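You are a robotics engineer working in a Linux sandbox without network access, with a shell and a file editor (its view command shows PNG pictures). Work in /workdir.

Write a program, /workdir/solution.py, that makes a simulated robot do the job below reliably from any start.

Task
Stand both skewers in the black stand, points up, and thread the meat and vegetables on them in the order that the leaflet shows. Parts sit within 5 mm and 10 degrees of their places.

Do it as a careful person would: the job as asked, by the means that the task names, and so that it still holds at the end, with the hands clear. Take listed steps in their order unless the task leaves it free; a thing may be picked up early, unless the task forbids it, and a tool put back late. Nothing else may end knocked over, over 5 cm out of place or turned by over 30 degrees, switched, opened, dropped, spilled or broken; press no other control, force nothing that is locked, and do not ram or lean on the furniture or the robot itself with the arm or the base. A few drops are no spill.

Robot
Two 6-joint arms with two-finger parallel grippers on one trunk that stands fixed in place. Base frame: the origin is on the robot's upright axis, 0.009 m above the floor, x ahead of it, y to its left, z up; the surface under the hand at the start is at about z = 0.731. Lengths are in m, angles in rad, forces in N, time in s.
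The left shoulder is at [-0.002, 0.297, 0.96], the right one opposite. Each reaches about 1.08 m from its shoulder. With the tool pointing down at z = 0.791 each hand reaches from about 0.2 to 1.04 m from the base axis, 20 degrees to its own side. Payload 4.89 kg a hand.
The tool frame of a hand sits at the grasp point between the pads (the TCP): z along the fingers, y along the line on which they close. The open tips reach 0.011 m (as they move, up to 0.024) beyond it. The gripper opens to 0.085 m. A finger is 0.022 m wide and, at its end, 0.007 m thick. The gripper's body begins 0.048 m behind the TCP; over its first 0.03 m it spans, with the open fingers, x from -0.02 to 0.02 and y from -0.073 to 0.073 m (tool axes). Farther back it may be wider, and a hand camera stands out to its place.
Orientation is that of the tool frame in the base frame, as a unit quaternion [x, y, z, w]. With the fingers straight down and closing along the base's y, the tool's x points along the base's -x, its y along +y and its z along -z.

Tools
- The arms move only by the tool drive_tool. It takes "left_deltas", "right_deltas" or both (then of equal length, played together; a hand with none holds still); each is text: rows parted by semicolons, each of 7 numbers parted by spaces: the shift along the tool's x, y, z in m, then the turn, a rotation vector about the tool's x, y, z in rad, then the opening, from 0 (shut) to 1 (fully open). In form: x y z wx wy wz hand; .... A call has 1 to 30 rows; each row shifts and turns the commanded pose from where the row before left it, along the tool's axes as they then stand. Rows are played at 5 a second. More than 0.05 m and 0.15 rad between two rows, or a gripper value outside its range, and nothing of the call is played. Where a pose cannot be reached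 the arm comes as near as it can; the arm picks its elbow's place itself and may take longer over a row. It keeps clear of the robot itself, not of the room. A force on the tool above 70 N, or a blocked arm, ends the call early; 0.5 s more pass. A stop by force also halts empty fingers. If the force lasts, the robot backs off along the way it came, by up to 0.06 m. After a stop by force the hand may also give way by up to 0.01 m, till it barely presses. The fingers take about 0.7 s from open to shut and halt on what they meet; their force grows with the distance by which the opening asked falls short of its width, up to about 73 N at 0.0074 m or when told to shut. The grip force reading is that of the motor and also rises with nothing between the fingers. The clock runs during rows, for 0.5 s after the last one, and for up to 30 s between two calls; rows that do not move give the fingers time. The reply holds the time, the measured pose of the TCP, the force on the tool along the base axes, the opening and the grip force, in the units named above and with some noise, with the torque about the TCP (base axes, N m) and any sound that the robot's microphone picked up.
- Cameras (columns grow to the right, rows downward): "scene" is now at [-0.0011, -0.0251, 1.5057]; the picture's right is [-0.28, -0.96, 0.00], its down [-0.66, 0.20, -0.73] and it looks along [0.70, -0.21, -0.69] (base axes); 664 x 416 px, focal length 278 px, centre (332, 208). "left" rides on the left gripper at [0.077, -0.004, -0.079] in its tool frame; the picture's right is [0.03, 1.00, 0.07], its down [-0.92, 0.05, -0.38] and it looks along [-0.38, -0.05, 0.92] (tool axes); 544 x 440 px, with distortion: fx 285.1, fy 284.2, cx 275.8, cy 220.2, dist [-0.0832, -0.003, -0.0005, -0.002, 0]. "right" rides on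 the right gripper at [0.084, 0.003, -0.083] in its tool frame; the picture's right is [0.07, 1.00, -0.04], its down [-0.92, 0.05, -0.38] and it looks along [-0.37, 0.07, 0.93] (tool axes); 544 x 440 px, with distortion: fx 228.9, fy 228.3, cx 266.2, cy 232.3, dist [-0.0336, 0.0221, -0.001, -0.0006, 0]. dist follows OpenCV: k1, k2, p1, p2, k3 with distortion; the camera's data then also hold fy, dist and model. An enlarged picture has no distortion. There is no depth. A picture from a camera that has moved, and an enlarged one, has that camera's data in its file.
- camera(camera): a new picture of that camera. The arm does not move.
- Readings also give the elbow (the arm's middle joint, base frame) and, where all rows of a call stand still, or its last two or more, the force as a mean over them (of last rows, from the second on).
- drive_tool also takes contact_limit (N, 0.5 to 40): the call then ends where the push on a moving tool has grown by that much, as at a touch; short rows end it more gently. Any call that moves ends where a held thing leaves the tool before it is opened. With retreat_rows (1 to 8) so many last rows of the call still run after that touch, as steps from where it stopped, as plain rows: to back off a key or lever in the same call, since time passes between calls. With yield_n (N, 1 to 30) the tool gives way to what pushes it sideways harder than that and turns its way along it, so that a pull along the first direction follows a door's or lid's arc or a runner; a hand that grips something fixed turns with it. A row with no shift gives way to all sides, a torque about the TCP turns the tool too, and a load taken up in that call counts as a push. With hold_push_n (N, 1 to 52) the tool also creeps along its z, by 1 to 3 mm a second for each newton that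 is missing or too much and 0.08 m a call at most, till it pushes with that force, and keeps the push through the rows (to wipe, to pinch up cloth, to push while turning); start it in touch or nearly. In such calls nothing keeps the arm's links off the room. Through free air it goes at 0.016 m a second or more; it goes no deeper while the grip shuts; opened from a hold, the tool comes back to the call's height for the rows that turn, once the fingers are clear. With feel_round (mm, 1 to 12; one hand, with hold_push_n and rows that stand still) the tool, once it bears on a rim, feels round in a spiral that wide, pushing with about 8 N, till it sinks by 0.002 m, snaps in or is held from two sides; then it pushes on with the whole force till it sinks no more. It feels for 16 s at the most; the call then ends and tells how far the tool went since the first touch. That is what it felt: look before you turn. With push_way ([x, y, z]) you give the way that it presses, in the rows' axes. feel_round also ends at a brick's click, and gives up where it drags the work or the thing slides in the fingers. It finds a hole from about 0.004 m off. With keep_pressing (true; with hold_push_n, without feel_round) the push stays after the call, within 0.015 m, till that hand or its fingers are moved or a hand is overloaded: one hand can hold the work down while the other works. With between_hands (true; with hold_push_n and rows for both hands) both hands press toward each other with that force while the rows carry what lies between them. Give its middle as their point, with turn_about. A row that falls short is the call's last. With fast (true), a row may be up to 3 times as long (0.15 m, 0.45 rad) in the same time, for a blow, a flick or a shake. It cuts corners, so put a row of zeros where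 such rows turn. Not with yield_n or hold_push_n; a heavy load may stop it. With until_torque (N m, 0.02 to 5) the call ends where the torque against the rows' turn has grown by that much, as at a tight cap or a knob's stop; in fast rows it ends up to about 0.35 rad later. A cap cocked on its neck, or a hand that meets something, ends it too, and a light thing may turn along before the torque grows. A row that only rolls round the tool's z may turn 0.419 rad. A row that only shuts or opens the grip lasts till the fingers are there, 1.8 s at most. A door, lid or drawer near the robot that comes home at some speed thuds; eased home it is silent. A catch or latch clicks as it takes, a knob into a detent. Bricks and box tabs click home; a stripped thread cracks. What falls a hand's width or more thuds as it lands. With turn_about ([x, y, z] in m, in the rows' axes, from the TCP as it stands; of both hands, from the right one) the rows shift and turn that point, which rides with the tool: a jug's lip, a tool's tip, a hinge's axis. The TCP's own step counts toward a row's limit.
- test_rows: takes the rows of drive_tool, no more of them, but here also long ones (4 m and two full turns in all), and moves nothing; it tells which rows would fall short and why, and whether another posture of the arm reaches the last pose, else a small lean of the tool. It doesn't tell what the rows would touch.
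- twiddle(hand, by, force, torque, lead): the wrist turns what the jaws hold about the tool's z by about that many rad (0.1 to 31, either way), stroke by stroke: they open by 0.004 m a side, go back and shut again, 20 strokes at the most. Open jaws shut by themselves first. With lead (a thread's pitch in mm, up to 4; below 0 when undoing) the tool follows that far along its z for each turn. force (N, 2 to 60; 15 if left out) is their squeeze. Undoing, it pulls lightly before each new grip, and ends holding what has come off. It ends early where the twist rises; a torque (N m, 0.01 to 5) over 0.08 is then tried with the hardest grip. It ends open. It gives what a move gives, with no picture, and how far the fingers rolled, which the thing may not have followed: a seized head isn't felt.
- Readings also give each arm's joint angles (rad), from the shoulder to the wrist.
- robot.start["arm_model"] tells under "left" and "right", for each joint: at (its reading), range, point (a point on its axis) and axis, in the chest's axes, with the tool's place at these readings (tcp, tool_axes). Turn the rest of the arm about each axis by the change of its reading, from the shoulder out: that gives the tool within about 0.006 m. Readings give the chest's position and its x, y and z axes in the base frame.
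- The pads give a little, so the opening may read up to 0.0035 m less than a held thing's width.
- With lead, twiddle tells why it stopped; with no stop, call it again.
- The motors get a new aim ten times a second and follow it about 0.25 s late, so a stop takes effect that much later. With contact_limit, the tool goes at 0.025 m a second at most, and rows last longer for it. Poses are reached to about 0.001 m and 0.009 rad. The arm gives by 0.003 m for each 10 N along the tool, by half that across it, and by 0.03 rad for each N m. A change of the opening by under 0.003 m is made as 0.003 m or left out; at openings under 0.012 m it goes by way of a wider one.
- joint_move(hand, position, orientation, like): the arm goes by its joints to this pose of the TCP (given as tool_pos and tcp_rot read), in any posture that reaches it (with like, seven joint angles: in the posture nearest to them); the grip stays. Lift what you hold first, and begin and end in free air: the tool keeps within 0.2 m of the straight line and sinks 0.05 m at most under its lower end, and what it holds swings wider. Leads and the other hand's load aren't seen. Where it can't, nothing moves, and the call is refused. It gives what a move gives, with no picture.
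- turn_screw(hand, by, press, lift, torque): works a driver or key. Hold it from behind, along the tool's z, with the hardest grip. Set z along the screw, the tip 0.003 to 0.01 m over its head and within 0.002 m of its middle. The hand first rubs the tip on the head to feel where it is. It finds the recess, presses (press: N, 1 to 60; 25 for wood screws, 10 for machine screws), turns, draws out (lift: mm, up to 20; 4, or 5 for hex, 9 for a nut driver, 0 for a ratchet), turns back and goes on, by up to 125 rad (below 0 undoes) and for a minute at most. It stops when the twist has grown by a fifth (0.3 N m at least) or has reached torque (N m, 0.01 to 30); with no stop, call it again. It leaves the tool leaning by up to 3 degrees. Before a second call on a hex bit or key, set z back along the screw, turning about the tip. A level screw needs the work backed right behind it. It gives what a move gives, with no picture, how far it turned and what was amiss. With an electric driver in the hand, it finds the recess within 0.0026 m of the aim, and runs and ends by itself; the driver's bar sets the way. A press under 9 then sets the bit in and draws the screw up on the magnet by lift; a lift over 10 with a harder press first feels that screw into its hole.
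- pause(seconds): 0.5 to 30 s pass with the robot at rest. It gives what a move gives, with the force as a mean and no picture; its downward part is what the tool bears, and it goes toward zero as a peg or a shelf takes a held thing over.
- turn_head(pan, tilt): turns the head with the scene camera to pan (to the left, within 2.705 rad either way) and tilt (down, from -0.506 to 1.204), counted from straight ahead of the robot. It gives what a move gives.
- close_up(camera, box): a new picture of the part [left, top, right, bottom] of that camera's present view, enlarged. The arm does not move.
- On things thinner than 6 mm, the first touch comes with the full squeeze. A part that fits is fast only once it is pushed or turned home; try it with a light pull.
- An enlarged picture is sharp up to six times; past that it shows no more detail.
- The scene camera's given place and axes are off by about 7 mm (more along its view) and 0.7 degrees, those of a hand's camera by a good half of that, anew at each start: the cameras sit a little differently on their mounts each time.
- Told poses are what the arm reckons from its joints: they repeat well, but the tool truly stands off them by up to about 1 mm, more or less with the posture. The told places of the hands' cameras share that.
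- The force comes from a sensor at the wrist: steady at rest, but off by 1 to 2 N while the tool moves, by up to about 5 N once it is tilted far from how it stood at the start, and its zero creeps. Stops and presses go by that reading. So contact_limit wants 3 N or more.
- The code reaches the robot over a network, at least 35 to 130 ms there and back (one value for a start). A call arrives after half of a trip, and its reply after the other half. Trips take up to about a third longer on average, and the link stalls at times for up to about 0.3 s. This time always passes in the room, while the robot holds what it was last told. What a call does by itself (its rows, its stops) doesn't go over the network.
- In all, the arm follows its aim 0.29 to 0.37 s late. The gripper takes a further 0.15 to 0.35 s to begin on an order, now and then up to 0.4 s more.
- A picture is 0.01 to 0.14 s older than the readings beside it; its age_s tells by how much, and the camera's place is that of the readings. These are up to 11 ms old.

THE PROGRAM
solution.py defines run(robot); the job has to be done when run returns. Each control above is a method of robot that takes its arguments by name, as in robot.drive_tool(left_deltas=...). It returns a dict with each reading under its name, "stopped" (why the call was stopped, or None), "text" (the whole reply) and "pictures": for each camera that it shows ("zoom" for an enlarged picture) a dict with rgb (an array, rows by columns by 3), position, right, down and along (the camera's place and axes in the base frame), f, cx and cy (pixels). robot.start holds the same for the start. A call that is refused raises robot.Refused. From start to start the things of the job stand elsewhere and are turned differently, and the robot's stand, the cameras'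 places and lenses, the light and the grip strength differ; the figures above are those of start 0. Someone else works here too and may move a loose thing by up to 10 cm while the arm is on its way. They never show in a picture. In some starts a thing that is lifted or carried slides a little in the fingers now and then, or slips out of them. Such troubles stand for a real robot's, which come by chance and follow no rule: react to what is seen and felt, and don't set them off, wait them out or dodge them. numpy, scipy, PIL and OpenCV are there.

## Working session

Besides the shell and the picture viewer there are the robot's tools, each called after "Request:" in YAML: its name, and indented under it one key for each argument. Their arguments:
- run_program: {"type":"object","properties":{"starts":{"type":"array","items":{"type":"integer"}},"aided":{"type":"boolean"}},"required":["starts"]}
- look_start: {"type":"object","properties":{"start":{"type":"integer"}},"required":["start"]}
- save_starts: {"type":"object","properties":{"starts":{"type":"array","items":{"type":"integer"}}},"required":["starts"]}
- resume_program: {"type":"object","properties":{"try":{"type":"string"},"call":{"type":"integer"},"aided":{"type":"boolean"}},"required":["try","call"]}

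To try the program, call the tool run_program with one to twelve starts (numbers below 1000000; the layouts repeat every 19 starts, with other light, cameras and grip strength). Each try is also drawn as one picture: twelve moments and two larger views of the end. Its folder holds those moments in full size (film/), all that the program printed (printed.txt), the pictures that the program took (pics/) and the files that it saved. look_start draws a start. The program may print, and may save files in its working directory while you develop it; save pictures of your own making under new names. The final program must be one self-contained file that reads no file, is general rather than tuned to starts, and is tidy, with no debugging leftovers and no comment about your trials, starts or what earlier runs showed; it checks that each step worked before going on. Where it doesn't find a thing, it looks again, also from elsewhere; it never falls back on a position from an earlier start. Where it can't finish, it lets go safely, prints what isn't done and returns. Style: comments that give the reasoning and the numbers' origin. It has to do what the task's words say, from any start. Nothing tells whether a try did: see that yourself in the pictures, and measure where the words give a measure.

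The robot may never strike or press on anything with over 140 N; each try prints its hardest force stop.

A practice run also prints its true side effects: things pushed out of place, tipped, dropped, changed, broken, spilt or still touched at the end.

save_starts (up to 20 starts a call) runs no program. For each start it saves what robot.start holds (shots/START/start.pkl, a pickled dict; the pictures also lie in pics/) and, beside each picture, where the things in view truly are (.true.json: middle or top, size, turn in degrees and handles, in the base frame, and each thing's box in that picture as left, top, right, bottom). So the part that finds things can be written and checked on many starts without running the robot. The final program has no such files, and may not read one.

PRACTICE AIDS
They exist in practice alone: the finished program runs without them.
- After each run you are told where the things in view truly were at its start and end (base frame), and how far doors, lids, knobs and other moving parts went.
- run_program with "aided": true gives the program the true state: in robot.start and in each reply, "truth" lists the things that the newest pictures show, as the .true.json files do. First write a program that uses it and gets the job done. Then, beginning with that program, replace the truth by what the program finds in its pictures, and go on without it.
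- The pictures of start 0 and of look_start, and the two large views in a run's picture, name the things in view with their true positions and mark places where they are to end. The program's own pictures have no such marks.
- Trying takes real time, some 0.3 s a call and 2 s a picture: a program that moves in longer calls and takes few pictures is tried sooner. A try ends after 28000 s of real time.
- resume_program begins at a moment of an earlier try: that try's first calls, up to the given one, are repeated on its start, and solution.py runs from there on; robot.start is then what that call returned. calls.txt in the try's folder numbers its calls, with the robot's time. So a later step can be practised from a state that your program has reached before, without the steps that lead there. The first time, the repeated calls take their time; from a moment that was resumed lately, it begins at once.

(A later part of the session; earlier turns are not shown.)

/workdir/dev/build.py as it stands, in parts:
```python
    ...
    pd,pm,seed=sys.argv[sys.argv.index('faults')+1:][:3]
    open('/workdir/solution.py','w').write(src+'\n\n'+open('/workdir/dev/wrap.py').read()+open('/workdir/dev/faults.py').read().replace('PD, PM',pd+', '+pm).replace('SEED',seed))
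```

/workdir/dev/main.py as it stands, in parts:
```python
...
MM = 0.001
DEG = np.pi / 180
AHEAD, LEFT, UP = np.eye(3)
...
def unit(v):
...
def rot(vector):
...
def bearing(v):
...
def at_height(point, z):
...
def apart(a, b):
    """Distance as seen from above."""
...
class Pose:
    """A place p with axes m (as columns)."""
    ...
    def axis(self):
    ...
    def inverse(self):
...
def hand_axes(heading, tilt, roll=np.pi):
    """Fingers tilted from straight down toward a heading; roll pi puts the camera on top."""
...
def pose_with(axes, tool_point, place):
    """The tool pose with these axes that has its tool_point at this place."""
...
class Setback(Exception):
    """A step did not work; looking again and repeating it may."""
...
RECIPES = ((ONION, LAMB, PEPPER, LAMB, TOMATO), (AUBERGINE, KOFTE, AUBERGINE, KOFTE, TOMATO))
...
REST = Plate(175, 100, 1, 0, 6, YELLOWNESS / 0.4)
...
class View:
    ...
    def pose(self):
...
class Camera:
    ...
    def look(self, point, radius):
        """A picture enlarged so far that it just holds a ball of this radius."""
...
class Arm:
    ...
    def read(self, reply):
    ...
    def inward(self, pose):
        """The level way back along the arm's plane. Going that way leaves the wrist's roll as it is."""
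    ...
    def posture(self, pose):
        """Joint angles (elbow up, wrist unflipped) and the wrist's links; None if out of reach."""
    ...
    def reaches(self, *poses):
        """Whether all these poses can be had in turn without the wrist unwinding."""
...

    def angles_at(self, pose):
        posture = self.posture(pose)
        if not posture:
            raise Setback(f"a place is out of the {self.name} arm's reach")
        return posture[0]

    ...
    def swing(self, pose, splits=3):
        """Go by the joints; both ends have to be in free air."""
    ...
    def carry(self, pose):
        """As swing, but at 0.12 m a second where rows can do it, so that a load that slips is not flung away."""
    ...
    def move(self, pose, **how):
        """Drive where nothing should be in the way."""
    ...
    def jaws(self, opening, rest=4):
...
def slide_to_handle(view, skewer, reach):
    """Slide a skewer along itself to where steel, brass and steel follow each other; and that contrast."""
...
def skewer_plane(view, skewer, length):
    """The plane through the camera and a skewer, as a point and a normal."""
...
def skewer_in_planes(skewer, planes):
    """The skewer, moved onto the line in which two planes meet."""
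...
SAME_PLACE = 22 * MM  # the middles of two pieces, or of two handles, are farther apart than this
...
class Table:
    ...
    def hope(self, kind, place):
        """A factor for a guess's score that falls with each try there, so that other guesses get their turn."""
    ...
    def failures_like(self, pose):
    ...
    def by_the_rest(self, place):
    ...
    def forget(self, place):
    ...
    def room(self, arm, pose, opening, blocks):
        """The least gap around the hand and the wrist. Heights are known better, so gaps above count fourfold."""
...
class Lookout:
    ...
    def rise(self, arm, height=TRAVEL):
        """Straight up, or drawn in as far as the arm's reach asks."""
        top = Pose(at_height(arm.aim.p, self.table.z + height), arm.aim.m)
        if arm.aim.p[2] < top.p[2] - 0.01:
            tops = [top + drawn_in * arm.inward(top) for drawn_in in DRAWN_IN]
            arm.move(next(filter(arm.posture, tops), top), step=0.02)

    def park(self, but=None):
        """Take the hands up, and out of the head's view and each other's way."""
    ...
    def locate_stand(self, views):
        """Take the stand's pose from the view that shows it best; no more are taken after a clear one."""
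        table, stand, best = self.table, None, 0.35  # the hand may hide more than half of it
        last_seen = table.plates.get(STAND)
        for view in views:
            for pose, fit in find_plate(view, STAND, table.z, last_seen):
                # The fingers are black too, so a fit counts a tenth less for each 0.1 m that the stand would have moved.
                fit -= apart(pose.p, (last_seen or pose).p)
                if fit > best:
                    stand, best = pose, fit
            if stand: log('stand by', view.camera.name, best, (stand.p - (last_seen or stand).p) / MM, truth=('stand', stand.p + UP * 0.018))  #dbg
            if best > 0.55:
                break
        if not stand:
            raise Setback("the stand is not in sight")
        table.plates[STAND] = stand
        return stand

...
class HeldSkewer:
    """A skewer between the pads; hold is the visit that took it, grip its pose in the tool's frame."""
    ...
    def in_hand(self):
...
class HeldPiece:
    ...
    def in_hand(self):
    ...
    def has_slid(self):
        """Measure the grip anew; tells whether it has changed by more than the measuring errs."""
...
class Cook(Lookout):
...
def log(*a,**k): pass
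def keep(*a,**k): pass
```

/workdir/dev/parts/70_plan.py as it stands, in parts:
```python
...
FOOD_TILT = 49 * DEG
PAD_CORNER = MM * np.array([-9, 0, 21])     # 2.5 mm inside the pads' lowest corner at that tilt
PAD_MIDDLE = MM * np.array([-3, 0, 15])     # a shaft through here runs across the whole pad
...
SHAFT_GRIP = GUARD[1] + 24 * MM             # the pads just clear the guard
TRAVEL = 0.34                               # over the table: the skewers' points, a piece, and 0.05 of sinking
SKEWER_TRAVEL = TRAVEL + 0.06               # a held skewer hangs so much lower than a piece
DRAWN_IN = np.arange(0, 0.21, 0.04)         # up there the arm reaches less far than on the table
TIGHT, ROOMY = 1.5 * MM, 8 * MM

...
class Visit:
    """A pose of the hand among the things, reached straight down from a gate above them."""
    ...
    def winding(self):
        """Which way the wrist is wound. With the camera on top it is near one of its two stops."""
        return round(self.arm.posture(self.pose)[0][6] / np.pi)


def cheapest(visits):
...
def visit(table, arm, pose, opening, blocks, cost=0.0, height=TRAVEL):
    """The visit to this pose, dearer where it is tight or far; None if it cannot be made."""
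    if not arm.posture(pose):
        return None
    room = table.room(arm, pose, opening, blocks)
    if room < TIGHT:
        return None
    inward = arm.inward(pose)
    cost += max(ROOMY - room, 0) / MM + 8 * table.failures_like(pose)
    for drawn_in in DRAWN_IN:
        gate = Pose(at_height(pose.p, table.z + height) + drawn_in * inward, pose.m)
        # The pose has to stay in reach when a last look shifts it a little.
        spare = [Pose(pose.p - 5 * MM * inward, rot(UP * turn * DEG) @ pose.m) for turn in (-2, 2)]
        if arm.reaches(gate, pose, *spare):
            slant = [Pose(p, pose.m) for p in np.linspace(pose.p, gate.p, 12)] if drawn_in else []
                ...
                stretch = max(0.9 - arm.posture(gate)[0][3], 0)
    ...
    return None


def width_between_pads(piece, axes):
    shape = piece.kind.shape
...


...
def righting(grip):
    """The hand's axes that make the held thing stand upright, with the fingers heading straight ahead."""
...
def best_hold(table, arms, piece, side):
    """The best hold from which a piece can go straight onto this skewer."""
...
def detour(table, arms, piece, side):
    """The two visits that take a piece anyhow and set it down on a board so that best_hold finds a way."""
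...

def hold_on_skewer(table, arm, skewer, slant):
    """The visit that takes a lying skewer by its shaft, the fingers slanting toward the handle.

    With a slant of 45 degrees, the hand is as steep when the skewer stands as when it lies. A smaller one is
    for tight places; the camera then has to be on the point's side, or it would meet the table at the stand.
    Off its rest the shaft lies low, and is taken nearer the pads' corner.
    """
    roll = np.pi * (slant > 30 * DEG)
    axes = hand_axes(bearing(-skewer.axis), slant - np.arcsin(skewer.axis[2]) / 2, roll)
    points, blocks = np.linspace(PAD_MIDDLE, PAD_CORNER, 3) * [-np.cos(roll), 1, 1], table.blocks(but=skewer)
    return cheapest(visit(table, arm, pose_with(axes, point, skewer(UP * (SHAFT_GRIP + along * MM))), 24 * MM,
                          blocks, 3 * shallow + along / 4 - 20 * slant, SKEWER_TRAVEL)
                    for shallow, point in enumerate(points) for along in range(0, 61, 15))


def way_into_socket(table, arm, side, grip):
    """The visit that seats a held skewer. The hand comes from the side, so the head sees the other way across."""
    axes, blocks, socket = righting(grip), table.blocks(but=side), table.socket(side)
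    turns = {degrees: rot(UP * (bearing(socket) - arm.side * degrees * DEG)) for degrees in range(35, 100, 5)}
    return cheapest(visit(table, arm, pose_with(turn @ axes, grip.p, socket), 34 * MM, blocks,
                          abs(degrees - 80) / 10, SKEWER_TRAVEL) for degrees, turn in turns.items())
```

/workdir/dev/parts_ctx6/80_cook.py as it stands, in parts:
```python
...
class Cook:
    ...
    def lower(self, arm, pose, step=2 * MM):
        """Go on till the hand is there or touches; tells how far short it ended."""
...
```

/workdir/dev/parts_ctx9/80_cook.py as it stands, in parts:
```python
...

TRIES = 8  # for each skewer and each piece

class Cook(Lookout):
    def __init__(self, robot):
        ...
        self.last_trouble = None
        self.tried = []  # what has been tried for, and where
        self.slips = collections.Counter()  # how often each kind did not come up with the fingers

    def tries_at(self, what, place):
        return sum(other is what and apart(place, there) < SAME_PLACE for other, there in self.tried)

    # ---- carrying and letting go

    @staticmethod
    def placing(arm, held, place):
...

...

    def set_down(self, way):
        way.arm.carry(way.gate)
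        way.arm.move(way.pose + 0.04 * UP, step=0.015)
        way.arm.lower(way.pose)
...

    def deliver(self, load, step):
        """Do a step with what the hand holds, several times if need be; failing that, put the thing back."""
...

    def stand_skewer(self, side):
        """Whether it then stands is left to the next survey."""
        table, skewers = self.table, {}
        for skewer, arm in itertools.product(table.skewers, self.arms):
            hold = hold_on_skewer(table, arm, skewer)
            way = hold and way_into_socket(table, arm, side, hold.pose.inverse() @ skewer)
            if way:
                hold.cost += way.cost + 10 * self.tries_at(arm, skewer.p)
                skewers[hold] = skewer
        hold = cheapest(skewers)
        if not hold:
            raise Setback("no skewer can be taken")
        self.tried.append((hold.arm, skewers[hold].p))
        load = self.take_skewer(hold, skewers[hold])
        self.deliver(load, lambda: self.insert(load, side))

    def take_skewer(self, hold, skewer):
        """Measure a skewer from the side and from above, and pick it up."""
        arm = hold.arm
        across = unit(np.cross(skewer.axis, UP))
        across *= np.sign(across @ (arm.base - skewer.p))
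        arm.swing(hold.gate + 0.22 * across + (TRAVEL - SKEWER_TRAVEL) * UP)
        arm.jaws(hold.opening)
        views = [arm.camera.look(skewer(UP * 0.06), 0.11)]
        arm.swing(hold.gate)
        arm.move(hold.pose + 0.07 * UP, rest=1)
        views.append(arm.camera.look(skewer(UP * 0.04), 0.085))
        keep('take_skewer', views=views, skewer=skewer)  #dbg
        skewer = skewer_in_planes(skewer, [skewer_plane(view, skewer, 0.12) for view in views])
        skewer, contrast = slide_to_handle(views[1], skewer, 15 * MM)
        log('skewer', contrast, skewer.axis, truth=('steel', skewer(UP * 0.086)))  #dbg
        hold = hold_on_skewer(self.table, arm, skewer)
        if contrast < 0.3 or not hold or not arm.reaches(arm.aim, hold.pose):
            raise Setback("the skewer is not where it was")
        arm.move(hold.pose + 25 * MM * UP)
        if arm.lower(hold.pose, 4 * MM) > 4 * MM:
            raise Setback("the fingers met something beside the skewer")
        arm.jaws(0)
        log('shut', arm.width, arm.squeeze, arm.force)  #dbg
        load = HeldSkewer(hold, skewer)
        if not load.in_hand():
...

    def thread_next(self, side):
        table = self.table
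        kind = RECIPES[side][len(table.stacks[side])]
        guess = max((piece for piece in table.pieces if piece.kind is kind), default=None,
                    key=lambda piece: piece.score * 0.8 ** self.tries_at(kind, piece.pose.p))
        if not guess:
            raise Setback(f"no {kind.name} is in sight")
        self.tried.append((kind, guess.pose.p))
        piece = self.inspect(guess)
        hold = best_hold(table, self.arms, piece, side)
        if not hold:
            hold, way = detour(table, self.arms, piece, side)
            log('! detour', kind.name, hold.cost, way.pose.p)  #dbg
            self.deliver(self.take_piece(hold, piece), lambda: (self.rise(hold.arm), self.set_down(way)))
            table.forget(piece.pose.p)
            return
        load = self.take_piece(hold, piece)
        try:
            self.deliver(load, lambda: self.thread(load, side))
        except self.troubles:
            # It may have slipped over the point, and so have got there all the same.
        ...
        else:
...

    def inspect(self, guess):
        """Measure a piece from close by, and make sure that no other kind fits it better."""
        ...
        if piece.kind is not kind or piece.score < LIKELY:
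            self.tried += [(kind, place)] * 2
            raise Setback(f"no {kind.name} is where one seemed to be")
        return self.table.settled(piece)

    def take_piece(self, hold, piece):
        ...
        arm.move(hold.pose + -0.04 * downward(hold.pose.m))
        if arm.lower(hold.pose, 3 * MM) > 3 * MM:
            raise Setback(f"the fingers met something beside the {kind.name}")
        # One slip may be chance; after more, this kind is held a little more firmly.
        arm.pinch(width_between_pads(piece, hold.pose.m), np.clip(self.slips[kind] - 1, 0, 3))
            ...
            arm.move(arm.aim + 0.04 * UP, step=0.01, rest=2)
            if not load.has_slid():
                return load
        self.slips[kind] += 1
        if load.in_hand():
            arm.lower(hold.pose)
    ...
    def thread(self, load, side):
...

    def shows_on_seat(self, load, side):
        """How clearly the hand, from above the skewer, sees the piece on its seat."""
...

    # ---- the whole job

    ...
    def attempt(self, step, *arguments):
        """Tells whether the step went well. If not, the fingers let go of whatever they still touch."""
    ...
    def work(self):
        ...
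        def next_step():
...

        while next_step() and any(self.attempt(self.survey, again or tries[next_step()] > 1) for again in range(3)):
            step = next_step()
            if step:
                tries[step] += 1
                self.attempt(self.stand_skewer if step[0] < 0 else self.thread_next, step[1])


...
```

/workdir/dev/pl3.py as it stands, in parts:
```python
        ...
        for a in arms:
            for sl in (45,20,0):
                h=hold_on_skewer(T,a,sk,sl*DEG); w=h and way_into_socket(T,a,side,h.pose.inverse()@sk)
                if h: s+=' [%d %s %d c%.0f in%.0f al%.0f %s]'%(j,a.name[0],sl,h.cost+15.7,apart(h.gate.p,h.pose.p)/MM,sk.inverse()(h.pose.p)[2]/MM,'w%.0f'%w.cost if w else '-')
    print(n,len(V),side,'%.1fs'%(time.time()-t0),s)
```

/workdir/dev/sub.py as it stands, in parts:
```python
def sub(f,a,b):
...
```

View /workdir/tmp/a.png

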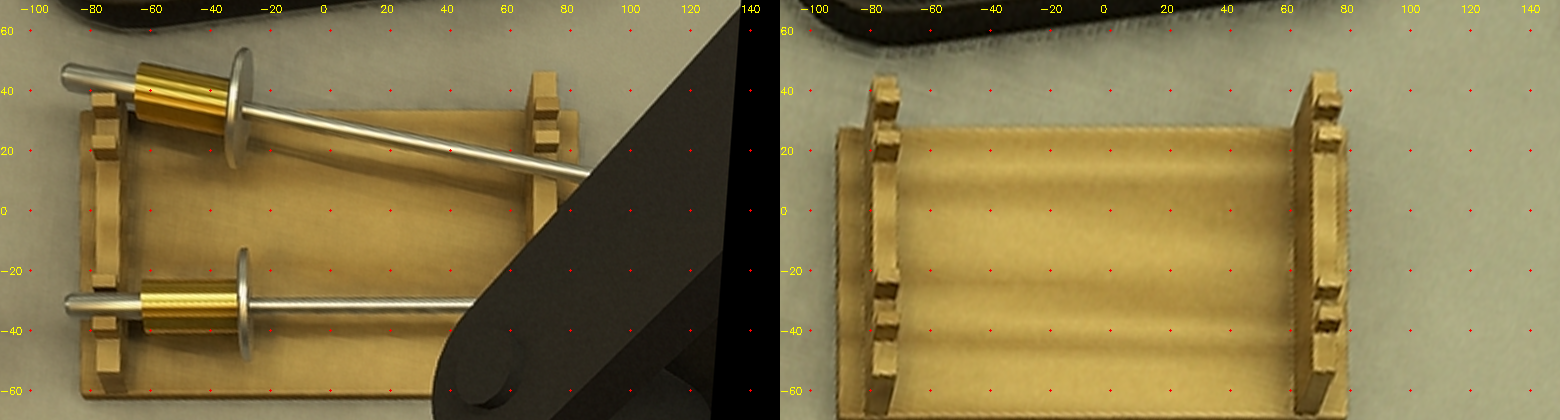

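```bash
cd /workdir/dev && python - <<'E'
from sub import sub
s=open('parts/70_plan.py').read()
a=s.index('def hold_on_skewer')
s=s[:a]+'''def hold_on_skewer(table, arm, skewer, slant):
    """The visit that takes a lying skewer by its shaft, the fingers slanting toward the handle by this angle.

    Off its rest the shaft lies low, and is taken nearer the pads' corner.
    """
    axes, blocks = hand_axes(bearing(-skewer.axis), slant - np.arcsin(skewer.axis[2]) / 2), table.blocks(but=skewer)
    points = np.linspace(PAD_MIDDLE, PAD_CORNER, 3) * [np.sign(slant), 1, 1]
    return cheapest(visit(table, arm, pose_with(axes, point, skewer(UP * (SHAFT_GRIP + along * MM))), 24 * MM,
                          blocks, 3 * shallow + along / 3, SKEWER_TRAVEL)
                    for shallow, point in enumerate(points) for along in range(0, 61, 15))


def way_into_socket(table, arm, side, grip):
    """The visit that seats a held skewer. The hand comes from the side, so the head sees the other way across."""
    axes, blocks, socket = righting(grip), table.blocks(but=side), table.socket(side)
    turns = {degrees: rot(UP * (bearing(socket) - arm.side * degrees * DEG)) for degrees in range(35, 100, 5)}
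    return cheapest(visit(table, arm, pose_with(turn @ axes, grip.p, socket), 34 * MM, blocks,
                          abs(degrees - 80) / 10, SKEWER_TRAVEL) for degrees, turn in turns.items())


def way_for_skewer(table, arm, side, grip):
    """Into the socket or, where the hand would come too low for that, back onto the rest to be taken anew."""
    way = way_into_socket(table, arm, side, grip) if -grip.axis[2] > np.sin(np.mean(SLANTS[:2])) else None
    if way or REST not in table.plates:
        return way
    rest = table.plates[REST]
    place = max(rest(BETWEEN_NOTCHES), key=lambda place: min(apart(place, other.p) for other in table.skewers))
    axes = rest.m @ rot(-UP * np.pi / 2) @ rot(LEFT * np.pi / 2) @ righting(grip)
    return visit(table, arm, pose_with(axes, grip.p, place), 20 * MM, table.blocks(), 20, SKEWER_TRAVEL)
'''
open('parts/70_plan.py','w').write(s)
sub('70','''PAD_CORNER = MM''','''# At 45 degrees to a skewer, the hand is as steep when that stands as when it lies. The others are for tight places.
SLANTS = DEG * np.array([45, 20, 0, -20])
PAD_CORNER = MM''')
sub('15','''SIDES = ''','''BETWEEN_NOTCHES = MM * np.array([[9, 56, 27], [-9, 56, 27]])  # in the rest's frame; the notches are at x = 30 and -30
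SIDES = ''')
# ---- cook
sub('80','''TRIES = 8 ''','''TRIES = 10 ''')
sub('80','''        self.tried = []  # what has been tried for, and where
''','')
sub('80','''    def tries_at(self, what, place):
        return sum(other is what and apart(place, there) < SAME_PLACE for other, there in self.tried)

''','')
sub('80','''    def set_down(self, way):
''','''    def set_down(self, way):
        self.rise(way.arm, way.gate.p[2] - self.table.z)
''')
s=open('parts/80_cook.py').read()
a=s.index('    def stand_skewer'); b=s.index('        arm.carry(way.gate)\n        arm.move(way.pose + UP * (18')
s=s[:a]+'''    def stand_skewer(self, side):
        table, plans = self.table, {}
        for skewer, arm, slant in itertools.product(table.skewers, self.arms, SLANTS):
            hold = hold_on_skewer(table, arm, skewer, slant)
            way = hold and way_for_skewer(table, arm, side, hold.pose.inverse() @ skewer)
            if way:  # one that has fallen comes first, while no other stands in the way
                hold.cost += way.cost + 50 * table.by_the_rest(skewer.p) - 100 * table.hope(None, skewer.p)
                plans[hold] = skewer, slant
        if not plans:
            table.tried += [(None, skewer.p) for skewer in table.skewers]
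            raise Setback("no skewer can be taken")
        hold = cheapest(plans)
        table.tried.append((None, plans[hold][0].p))
        log('plan', hold.arm.name, hold.cost, plans[hold][1] / DEG, plans[hold][0].p)  #dbg
        load = self.take_skewer(hold, *plans[hold])
        self.deliver(load, lambda: self.insert(load, side))

    def take_skewer(self, hold, skewer, slant):
        """Measure a skewer from the side and from above, and pick it up."""
        arm = hold.arm
        across = unit(np.cross(skewer.axis, UP))
        across *= np.sign(across @ (arm.base - skewer.p))
        beside = [hold.gate + aside * across + (TRAVEL - SKEWER_TRAVEL) * UP + drawn_in * arm.inward(hold.gate)
                  for drawn_in in DRAWN_IN for aside in (0.22, -0.22)]
        arm.swing(next(filter(arm.posture, beside), beside[0]))
        arm.jaws(hold.opening)
        views = [arm.camera.look(skewer(UP * 0.06), 0.11)]
        arm.swing(hold.gate)
        arm.move(hold.pose + 0.07 * UP, rest=1)
        views.append(arm.camera.look(skewer(UP * 0.04), 0.085))
        keep('take_skewer', views=views, skewer=skewer)  #dbg
        skewer = skewer_in_planes(skewer, [skewer_plane(view, skewer, 0.12) for view in views])
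        skewer, contrast = slide_to_handle(views[1], skewer, 15 * MM)
        log('skewer', contrast, skewer.axis, truth=('steel', skewer(UP * 0.086)))  #dbg
        hold = hold_on_skewer(self.table, arm, skewer, slant)
        if contrast < 0.3 or not hold or not arm.reaches(arm.aim, hold.pose):
            raise Setback("the skewer is not where it was")
        arm.move(hold.pose + 25 * MM * UP)
        self.close_in(hold, 4 * MM)
        arm.jaws(0)
        log('shut', arm.width, arm.squeeze, arm.force)  #dbg
        load = HeldSkewer(hold, skewer)
        if not load.in_hand():
            self.table.failed.append(hold.pose)
            raise Setback("the fingers did not get the shaft")
        arm.move(arm.aim + 0.04 * UP, step=0.01)
        return load

    def insert(self, load, side):
        table, arm = self.table, load.arm
        way = way_for_skewer(table, arm, side, load.grip)
        if not way:
            raise Setback("the socket is out of reach")
        if (way.pose @ load.grip).axis[2] < 0.5:
            log('! skewer back onto the rest')  #dbg
            return self.set_down(way)
        self.rise(arm, SKEWER_TRAVEL)
'''+s[b:]
a=s.index('    def thread_next'); b=s.index('    def inspect')
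s=s[:a]+'''    def thread_next(self, side):
        table = self.table
        kind = RECIPES[side][len(table.stacks[side])]
        guess = max((piece for piece in table.pieces if piece.kind is kind), default=None,
                    key=lambda piece: piece.score * table.hope(kind, piece.pose.p))
        if not guess:
            raise Setback(f"no {kind.name} is in sight")
        table.tried.append((kind, guess.pose.p))
        piece = self.inspect(guess)
        hold = best_hold(table, self.arms, piece, side)
        if hold:
            load = self.take_piece(hold, piece)
            self.deliver(load, lambda: self.thread(load, side))
            table.stacks[side].append(kind)
        else:
            hold, way = detour(table, self.arms, piece, side)
            log('! detour', kind.name, hold.cost, way.pose.p)  #dbg
            self.deliver(self.take_piece(hold, piece), lambda: self.set_down(way))

'''+s[b:]
a=s.index('    def shows_on_seat'); b=s.index('    # ---- the whole job')
s=s[:a]+s[b:]
open('parts/80_cook.py','w').write(s)
sub('80','''            self.tried += [(kind, place)] * 2
''','''            self.table.tried += [(kind, place)] * 4
''')
sub('80','''        if arm.lower(hold.pose, 3 * MM) > 3 * MM:
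            raise Setback(f"the fingers met something beside the {kind.name}")
''','''        self.close_in(hold, kind.height / 5)
''')
sub('80','''            if not load.has_slid():
                return load
''','''            if not load.has_slid():
                self.table.forget(pose.p)
                return load
''')
sub('80','''    # ---- carrying and letting go

''','''    # ---- taking, carrying and letting go

    def close_in(self, hold, tolerance):
        """Bring the open fingers down around a thing; they may end short by this much."""
        if hold.arm.lower(hold.pose, 3 * MM) > tolerance:
            self.table.failed.append(hold.pose)
            raise Setback("the fingers met something on their way down")

''')
sub('80','''        while next_step() and any(self.attempt(self.survey, again or tries[next_step()] > 1) for again in range(3)):
            step = next_step()
            if step:
                tries[step] += 1
                self.attempt(self.stand_skewer if step[0] < 0 else self.thread_next, step[1])
''','''        while any(self.attempt(self.survey, again or tries[next_step()] > 1) for again in range(3)) and next_step():
            layer, side = next_step()
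            tries[layer, side] += 1
            self.attempt(self.stand_skewer if layer < 0 else self.thread_next, side)
''')
E
python build.py; sed -i 's/for sl in (45,20,0)/for sl in (45,20,0,-20)/; s/way_into_socket/way_for_skewer/; s/h.cost+15.7/h.cost/' pl3.py; python pl3.py D | cut -c1-600
```

```text
D407 17 0 3.5s  [0 l 20 c5 in40 al61 w26] [0 l 0 c2 in0 al59 w24] [0 l -20 c0 in0 al57 w21] [0 r 45 c0 in0 al67 w1] [0 r 20 c0 in0 al61 w20] [0 r 0 c0 in0 al59 w21] [0 r -20 c2 in0 al57 w23] [1 l -20 c16 in40 al75 w21] [1 r 45 c18 in80 al97 w0] [1 r 20 c19 in80 al91 w20] [1 r 0 c16 in80 al89 w20] [1 r -20 c18 in80 al75 w22]
D407 17 1 0.6s  [0 r 45 c24 in80 al112 w0] [0 r 20 c31 in80 al121 -]
D407 17 1 0.6s  [0 r 45 c24 in80 al112 w0] [0 r 20 c31 in80 al121 -]
D408 3 1 0.2s  [0 r 0 c5 in40 al59 w20] [0 r -20 c4 in0 al57 w20]
D408 17 1 0.6s  [0 r 0 c5 in80 al59 w20] [0 r -20 c4 in0 al57 w20]
D413 3 0 0.7s  [0 l 20 c6 in80 al61 w31] [0 l 0 c3 in40 al59 w24] [0 l -20 c1 in0 al57 w25] [0 r 45 c0 in0 al67 w2] [0 r 20 c1 in0 al61 w26] [0 r 0 c2 in0 al59 w23] [0 r -20 c5 in40 al57 w29] [1 l 0 c8 in120 al59 w24] [1 l -20 c4 in40 al57 w25] [1 r -20 c7 in80 al57 w29]
D413 17 0 1.8s  [0 l 20 c8 in120 al61 w25] [0 l 0 c5 in40 al59 w25] [0 l -20 c1 in0 al57 w24] [0 r 45 c1 in0 al67 w2] [0 r 20 c2 in0 al61 w21] [0 r 0 c4 in40 al59 w24] [0 r -20 c4 in40 al57 w28] [1 l 0 c9 in120 al59 w25] [1 l -20 c5 in80 al57 w24]
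D413 17 1 0.5s  [0 l -20 c5 in80 al57 w20]
D413 17 1 0.6s  [0 l 0 c9 in120 al59 w22] [0 l -20 c5 in80 al57 w20]
D414 3 0 0.4s  [0 l 0 c8 in120 al59 -] [0 l -20 c6 in80 al57 w29] [0 r 45 c0 in0 al67 w0] [0 r 20 c0 in0 al61 w25] [0 r 0 c0 in0 al59 w20] [0 r -20 c0 in0 al57 w23] [1 r -20 c7 in40 al57 w23]
D414 17 1 0.6s  [0 r 45 c19 in80 al97 w0] [0 r 20 c29 in80 al121 -]
D414 17 1 0.1s 
D309 17 1 1.8s  [0 l 45 c7 in80 al67 w6] [0 l 20 c4 in40 al61 w26] [0 l 0 c2 in0 al59 w24] [0 l -20 c0 in0 al57 w21] [0 r 45 c0 in0 al67 w0] [0 r 20 c0 in0 al61 w20] [0 r 0 c0 in0 al59 w20] [0 r -20 c1 in0 al57 w22]
```

```bash
cd /workdir/dev && python - <<'E'
from sub import sub
sub('20','''    def angles_at(self, pose):''','''    def above(self, pose, z):
        """The pose raised to this height, and drawn in as far as the arm's reach asks up there."""
        top = Pose(at_height(pose.p, z), pose.m)
        return next(filter(self.posture, (top + far * self.inward(top) for far in np.arange(0, 0.21, 0.04))), top)

    def angles_at(self, pose):''')
sub('70','''DRAWN_IN = np.arange(0, 0.21, 0.04)         # up there the arm reaches less far than on the table
''','')
s=open('parts/70_plan.py').read()
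a=s.index('    inward = arm.inward(pose)'); b=s.index('def width_between')
s=s[:a]+'''    gate = arm.above(pose, table.z + height)
    # The pose has to stay in reach when a last look shifts it a little.
    spare = [Pose(pose.p - 5 * MM * arm.inward(pose), rot(UP * turn * DEG) @ pose.m) for turn in (-2, 2)]
    slope = [Pose(p, pose.m) for p in np.linspace(pose.p, gate.p, 12)] if apart(gate.p, pose.p) else []
    if not arm.reaches(gate, pose, *spare, *slope) or any(table.room(arm, at, opening, blocks) < TIGHT for at in slope):
        return None
    stretch = 5 * max(0.9 - arm.angles_at(gate)[3], 0) + 50 * apart(gate.p, pose.p)
    return Visit(arm, pose, gate, opening, cost + max(ROOMY - room, 0) / MM + stretch + 8 * table.failures_like(pose))


'''+s[b:]
open('parts/70_plan.py','w').write(s)
sub('70','self.arm.posture(self.pose)[0][6]','self.arm.angles_at(self.pose)[6]')
sub('75','''        """Straight up, or drawn in as far as the arm's reach asks."""
        top = Pose(at_height(arm.aim.p, self.table.z + height), arm.aim.m)
        if arm.aim.p[2] < top.p[2] - 0.01:
            tops = [top + drawn_in * arm.inward(top) for drawn_in in DRAWN_IN]
            arm.move(next(filter(arm.posture, tops), top), step=0.02)
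''','''        if arm.aim.p[2] < self.table.z + height - 0.01:
            arm.move(arm.above(arm.aim, self.table.z + height), step=0.02)
''')
sub('80','''        beside = [hold.gate + aside * across + (TRAVEL - SKEWER_TRAVEL) * UP + drawn_in * arm.inward(hold.gate)
                  for drawn_in in DRAWN_IN for aside in (0.22, -0.22)]
        arm.swing(next(filter(arm.posture, beside), beside[0]))
''','''        nearer, farther = (arm.above(hold.gate + aside * across, self.table.z + TRAVEL) for aside in (0.22, -0.22))
        arm.swing(nearer if arm.posture(nearer) else farther)
''')
sub('80','''        arm = hold.arm
        across = unit''','''        arm = hold.arm
        self.park(but=arm)
        across = unit''') if 0 else None
sub('75','''                # The fingers are black too, so a fit counts a tenth less for each 0.1 m that the stand would have moved.
''','''                # The fingers are black too, so a fit counts 0.1 less for each 0.1 m that the stand would have moved.
''')
open('faults.py','a').write('''if SEED >= 100:
    _left = Cook.steps_left
    Cook.steps_left = lambda self: [s for s in _left(self) if s[0] < 0]
''')
E
python build.py faults 0.9 0.0 100; python pl3.py D41 | cut -c1-300
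```

```text
D413 3 0 0.7s  [0 l 20 c6 in80 al61 w31] [0 l 0 c3 in40 al59 w24] [0 l -20 c1 in0 al57 w25] [0 r 45 c0 in0 al67 w2] [0 r 20 c1 in0 al61 w26] [0 r 0 c2 in0 al59 w23] [0 r -20 c5 in40 al57 w29] [1 l 0 c8 in120 al59 w24] [1 l -20 c4 in40 al57 w25] [1 r -20 c7 in80 al57 w29]
D413 17 0 1.8s  [0 l 20 c8 in120 al61 w25] [0 l 0 c5 in40 al59 w25] [0 l -20 c1 in0 al57 w24] [0 r 45 c1 in0 al67 w2] [0 r 20 c2 in0 al61 w21] [0 r 0 c4 in40 al59 w24] [0 r -20 c4 in40 al57 w28] [1 l 0 c9 in120 al59 w25] [1 l -20 c5 in80 al57 w24]
D413 17 1 0.5s  [0 l -20 c5 in80 al57 w20]
D413 17 1 0.6s  [0 l 0 c9 in120 al59 w22] [0 l -20 c5 in80 al57 w20]
D414 3 0 0.5s  [0 l 0 c8 in120 al59 -] [0 l -20 c6 in80 al57 w29] [0 r 45 c0 in0 al67 w0] [0 r 20 c0 in0 al61 w25] [0 r 0 c0 in0 al59 w20] [0 r -20 c0 in0 al57 w23] [1 r -20 c7 in40 al57 w23]
D414 17 1 0.6s  [0 r 45 c19 in80 al97 w0] [0 r 20 c29 in80 al121 -]
D414 17 1 0.1s 
```

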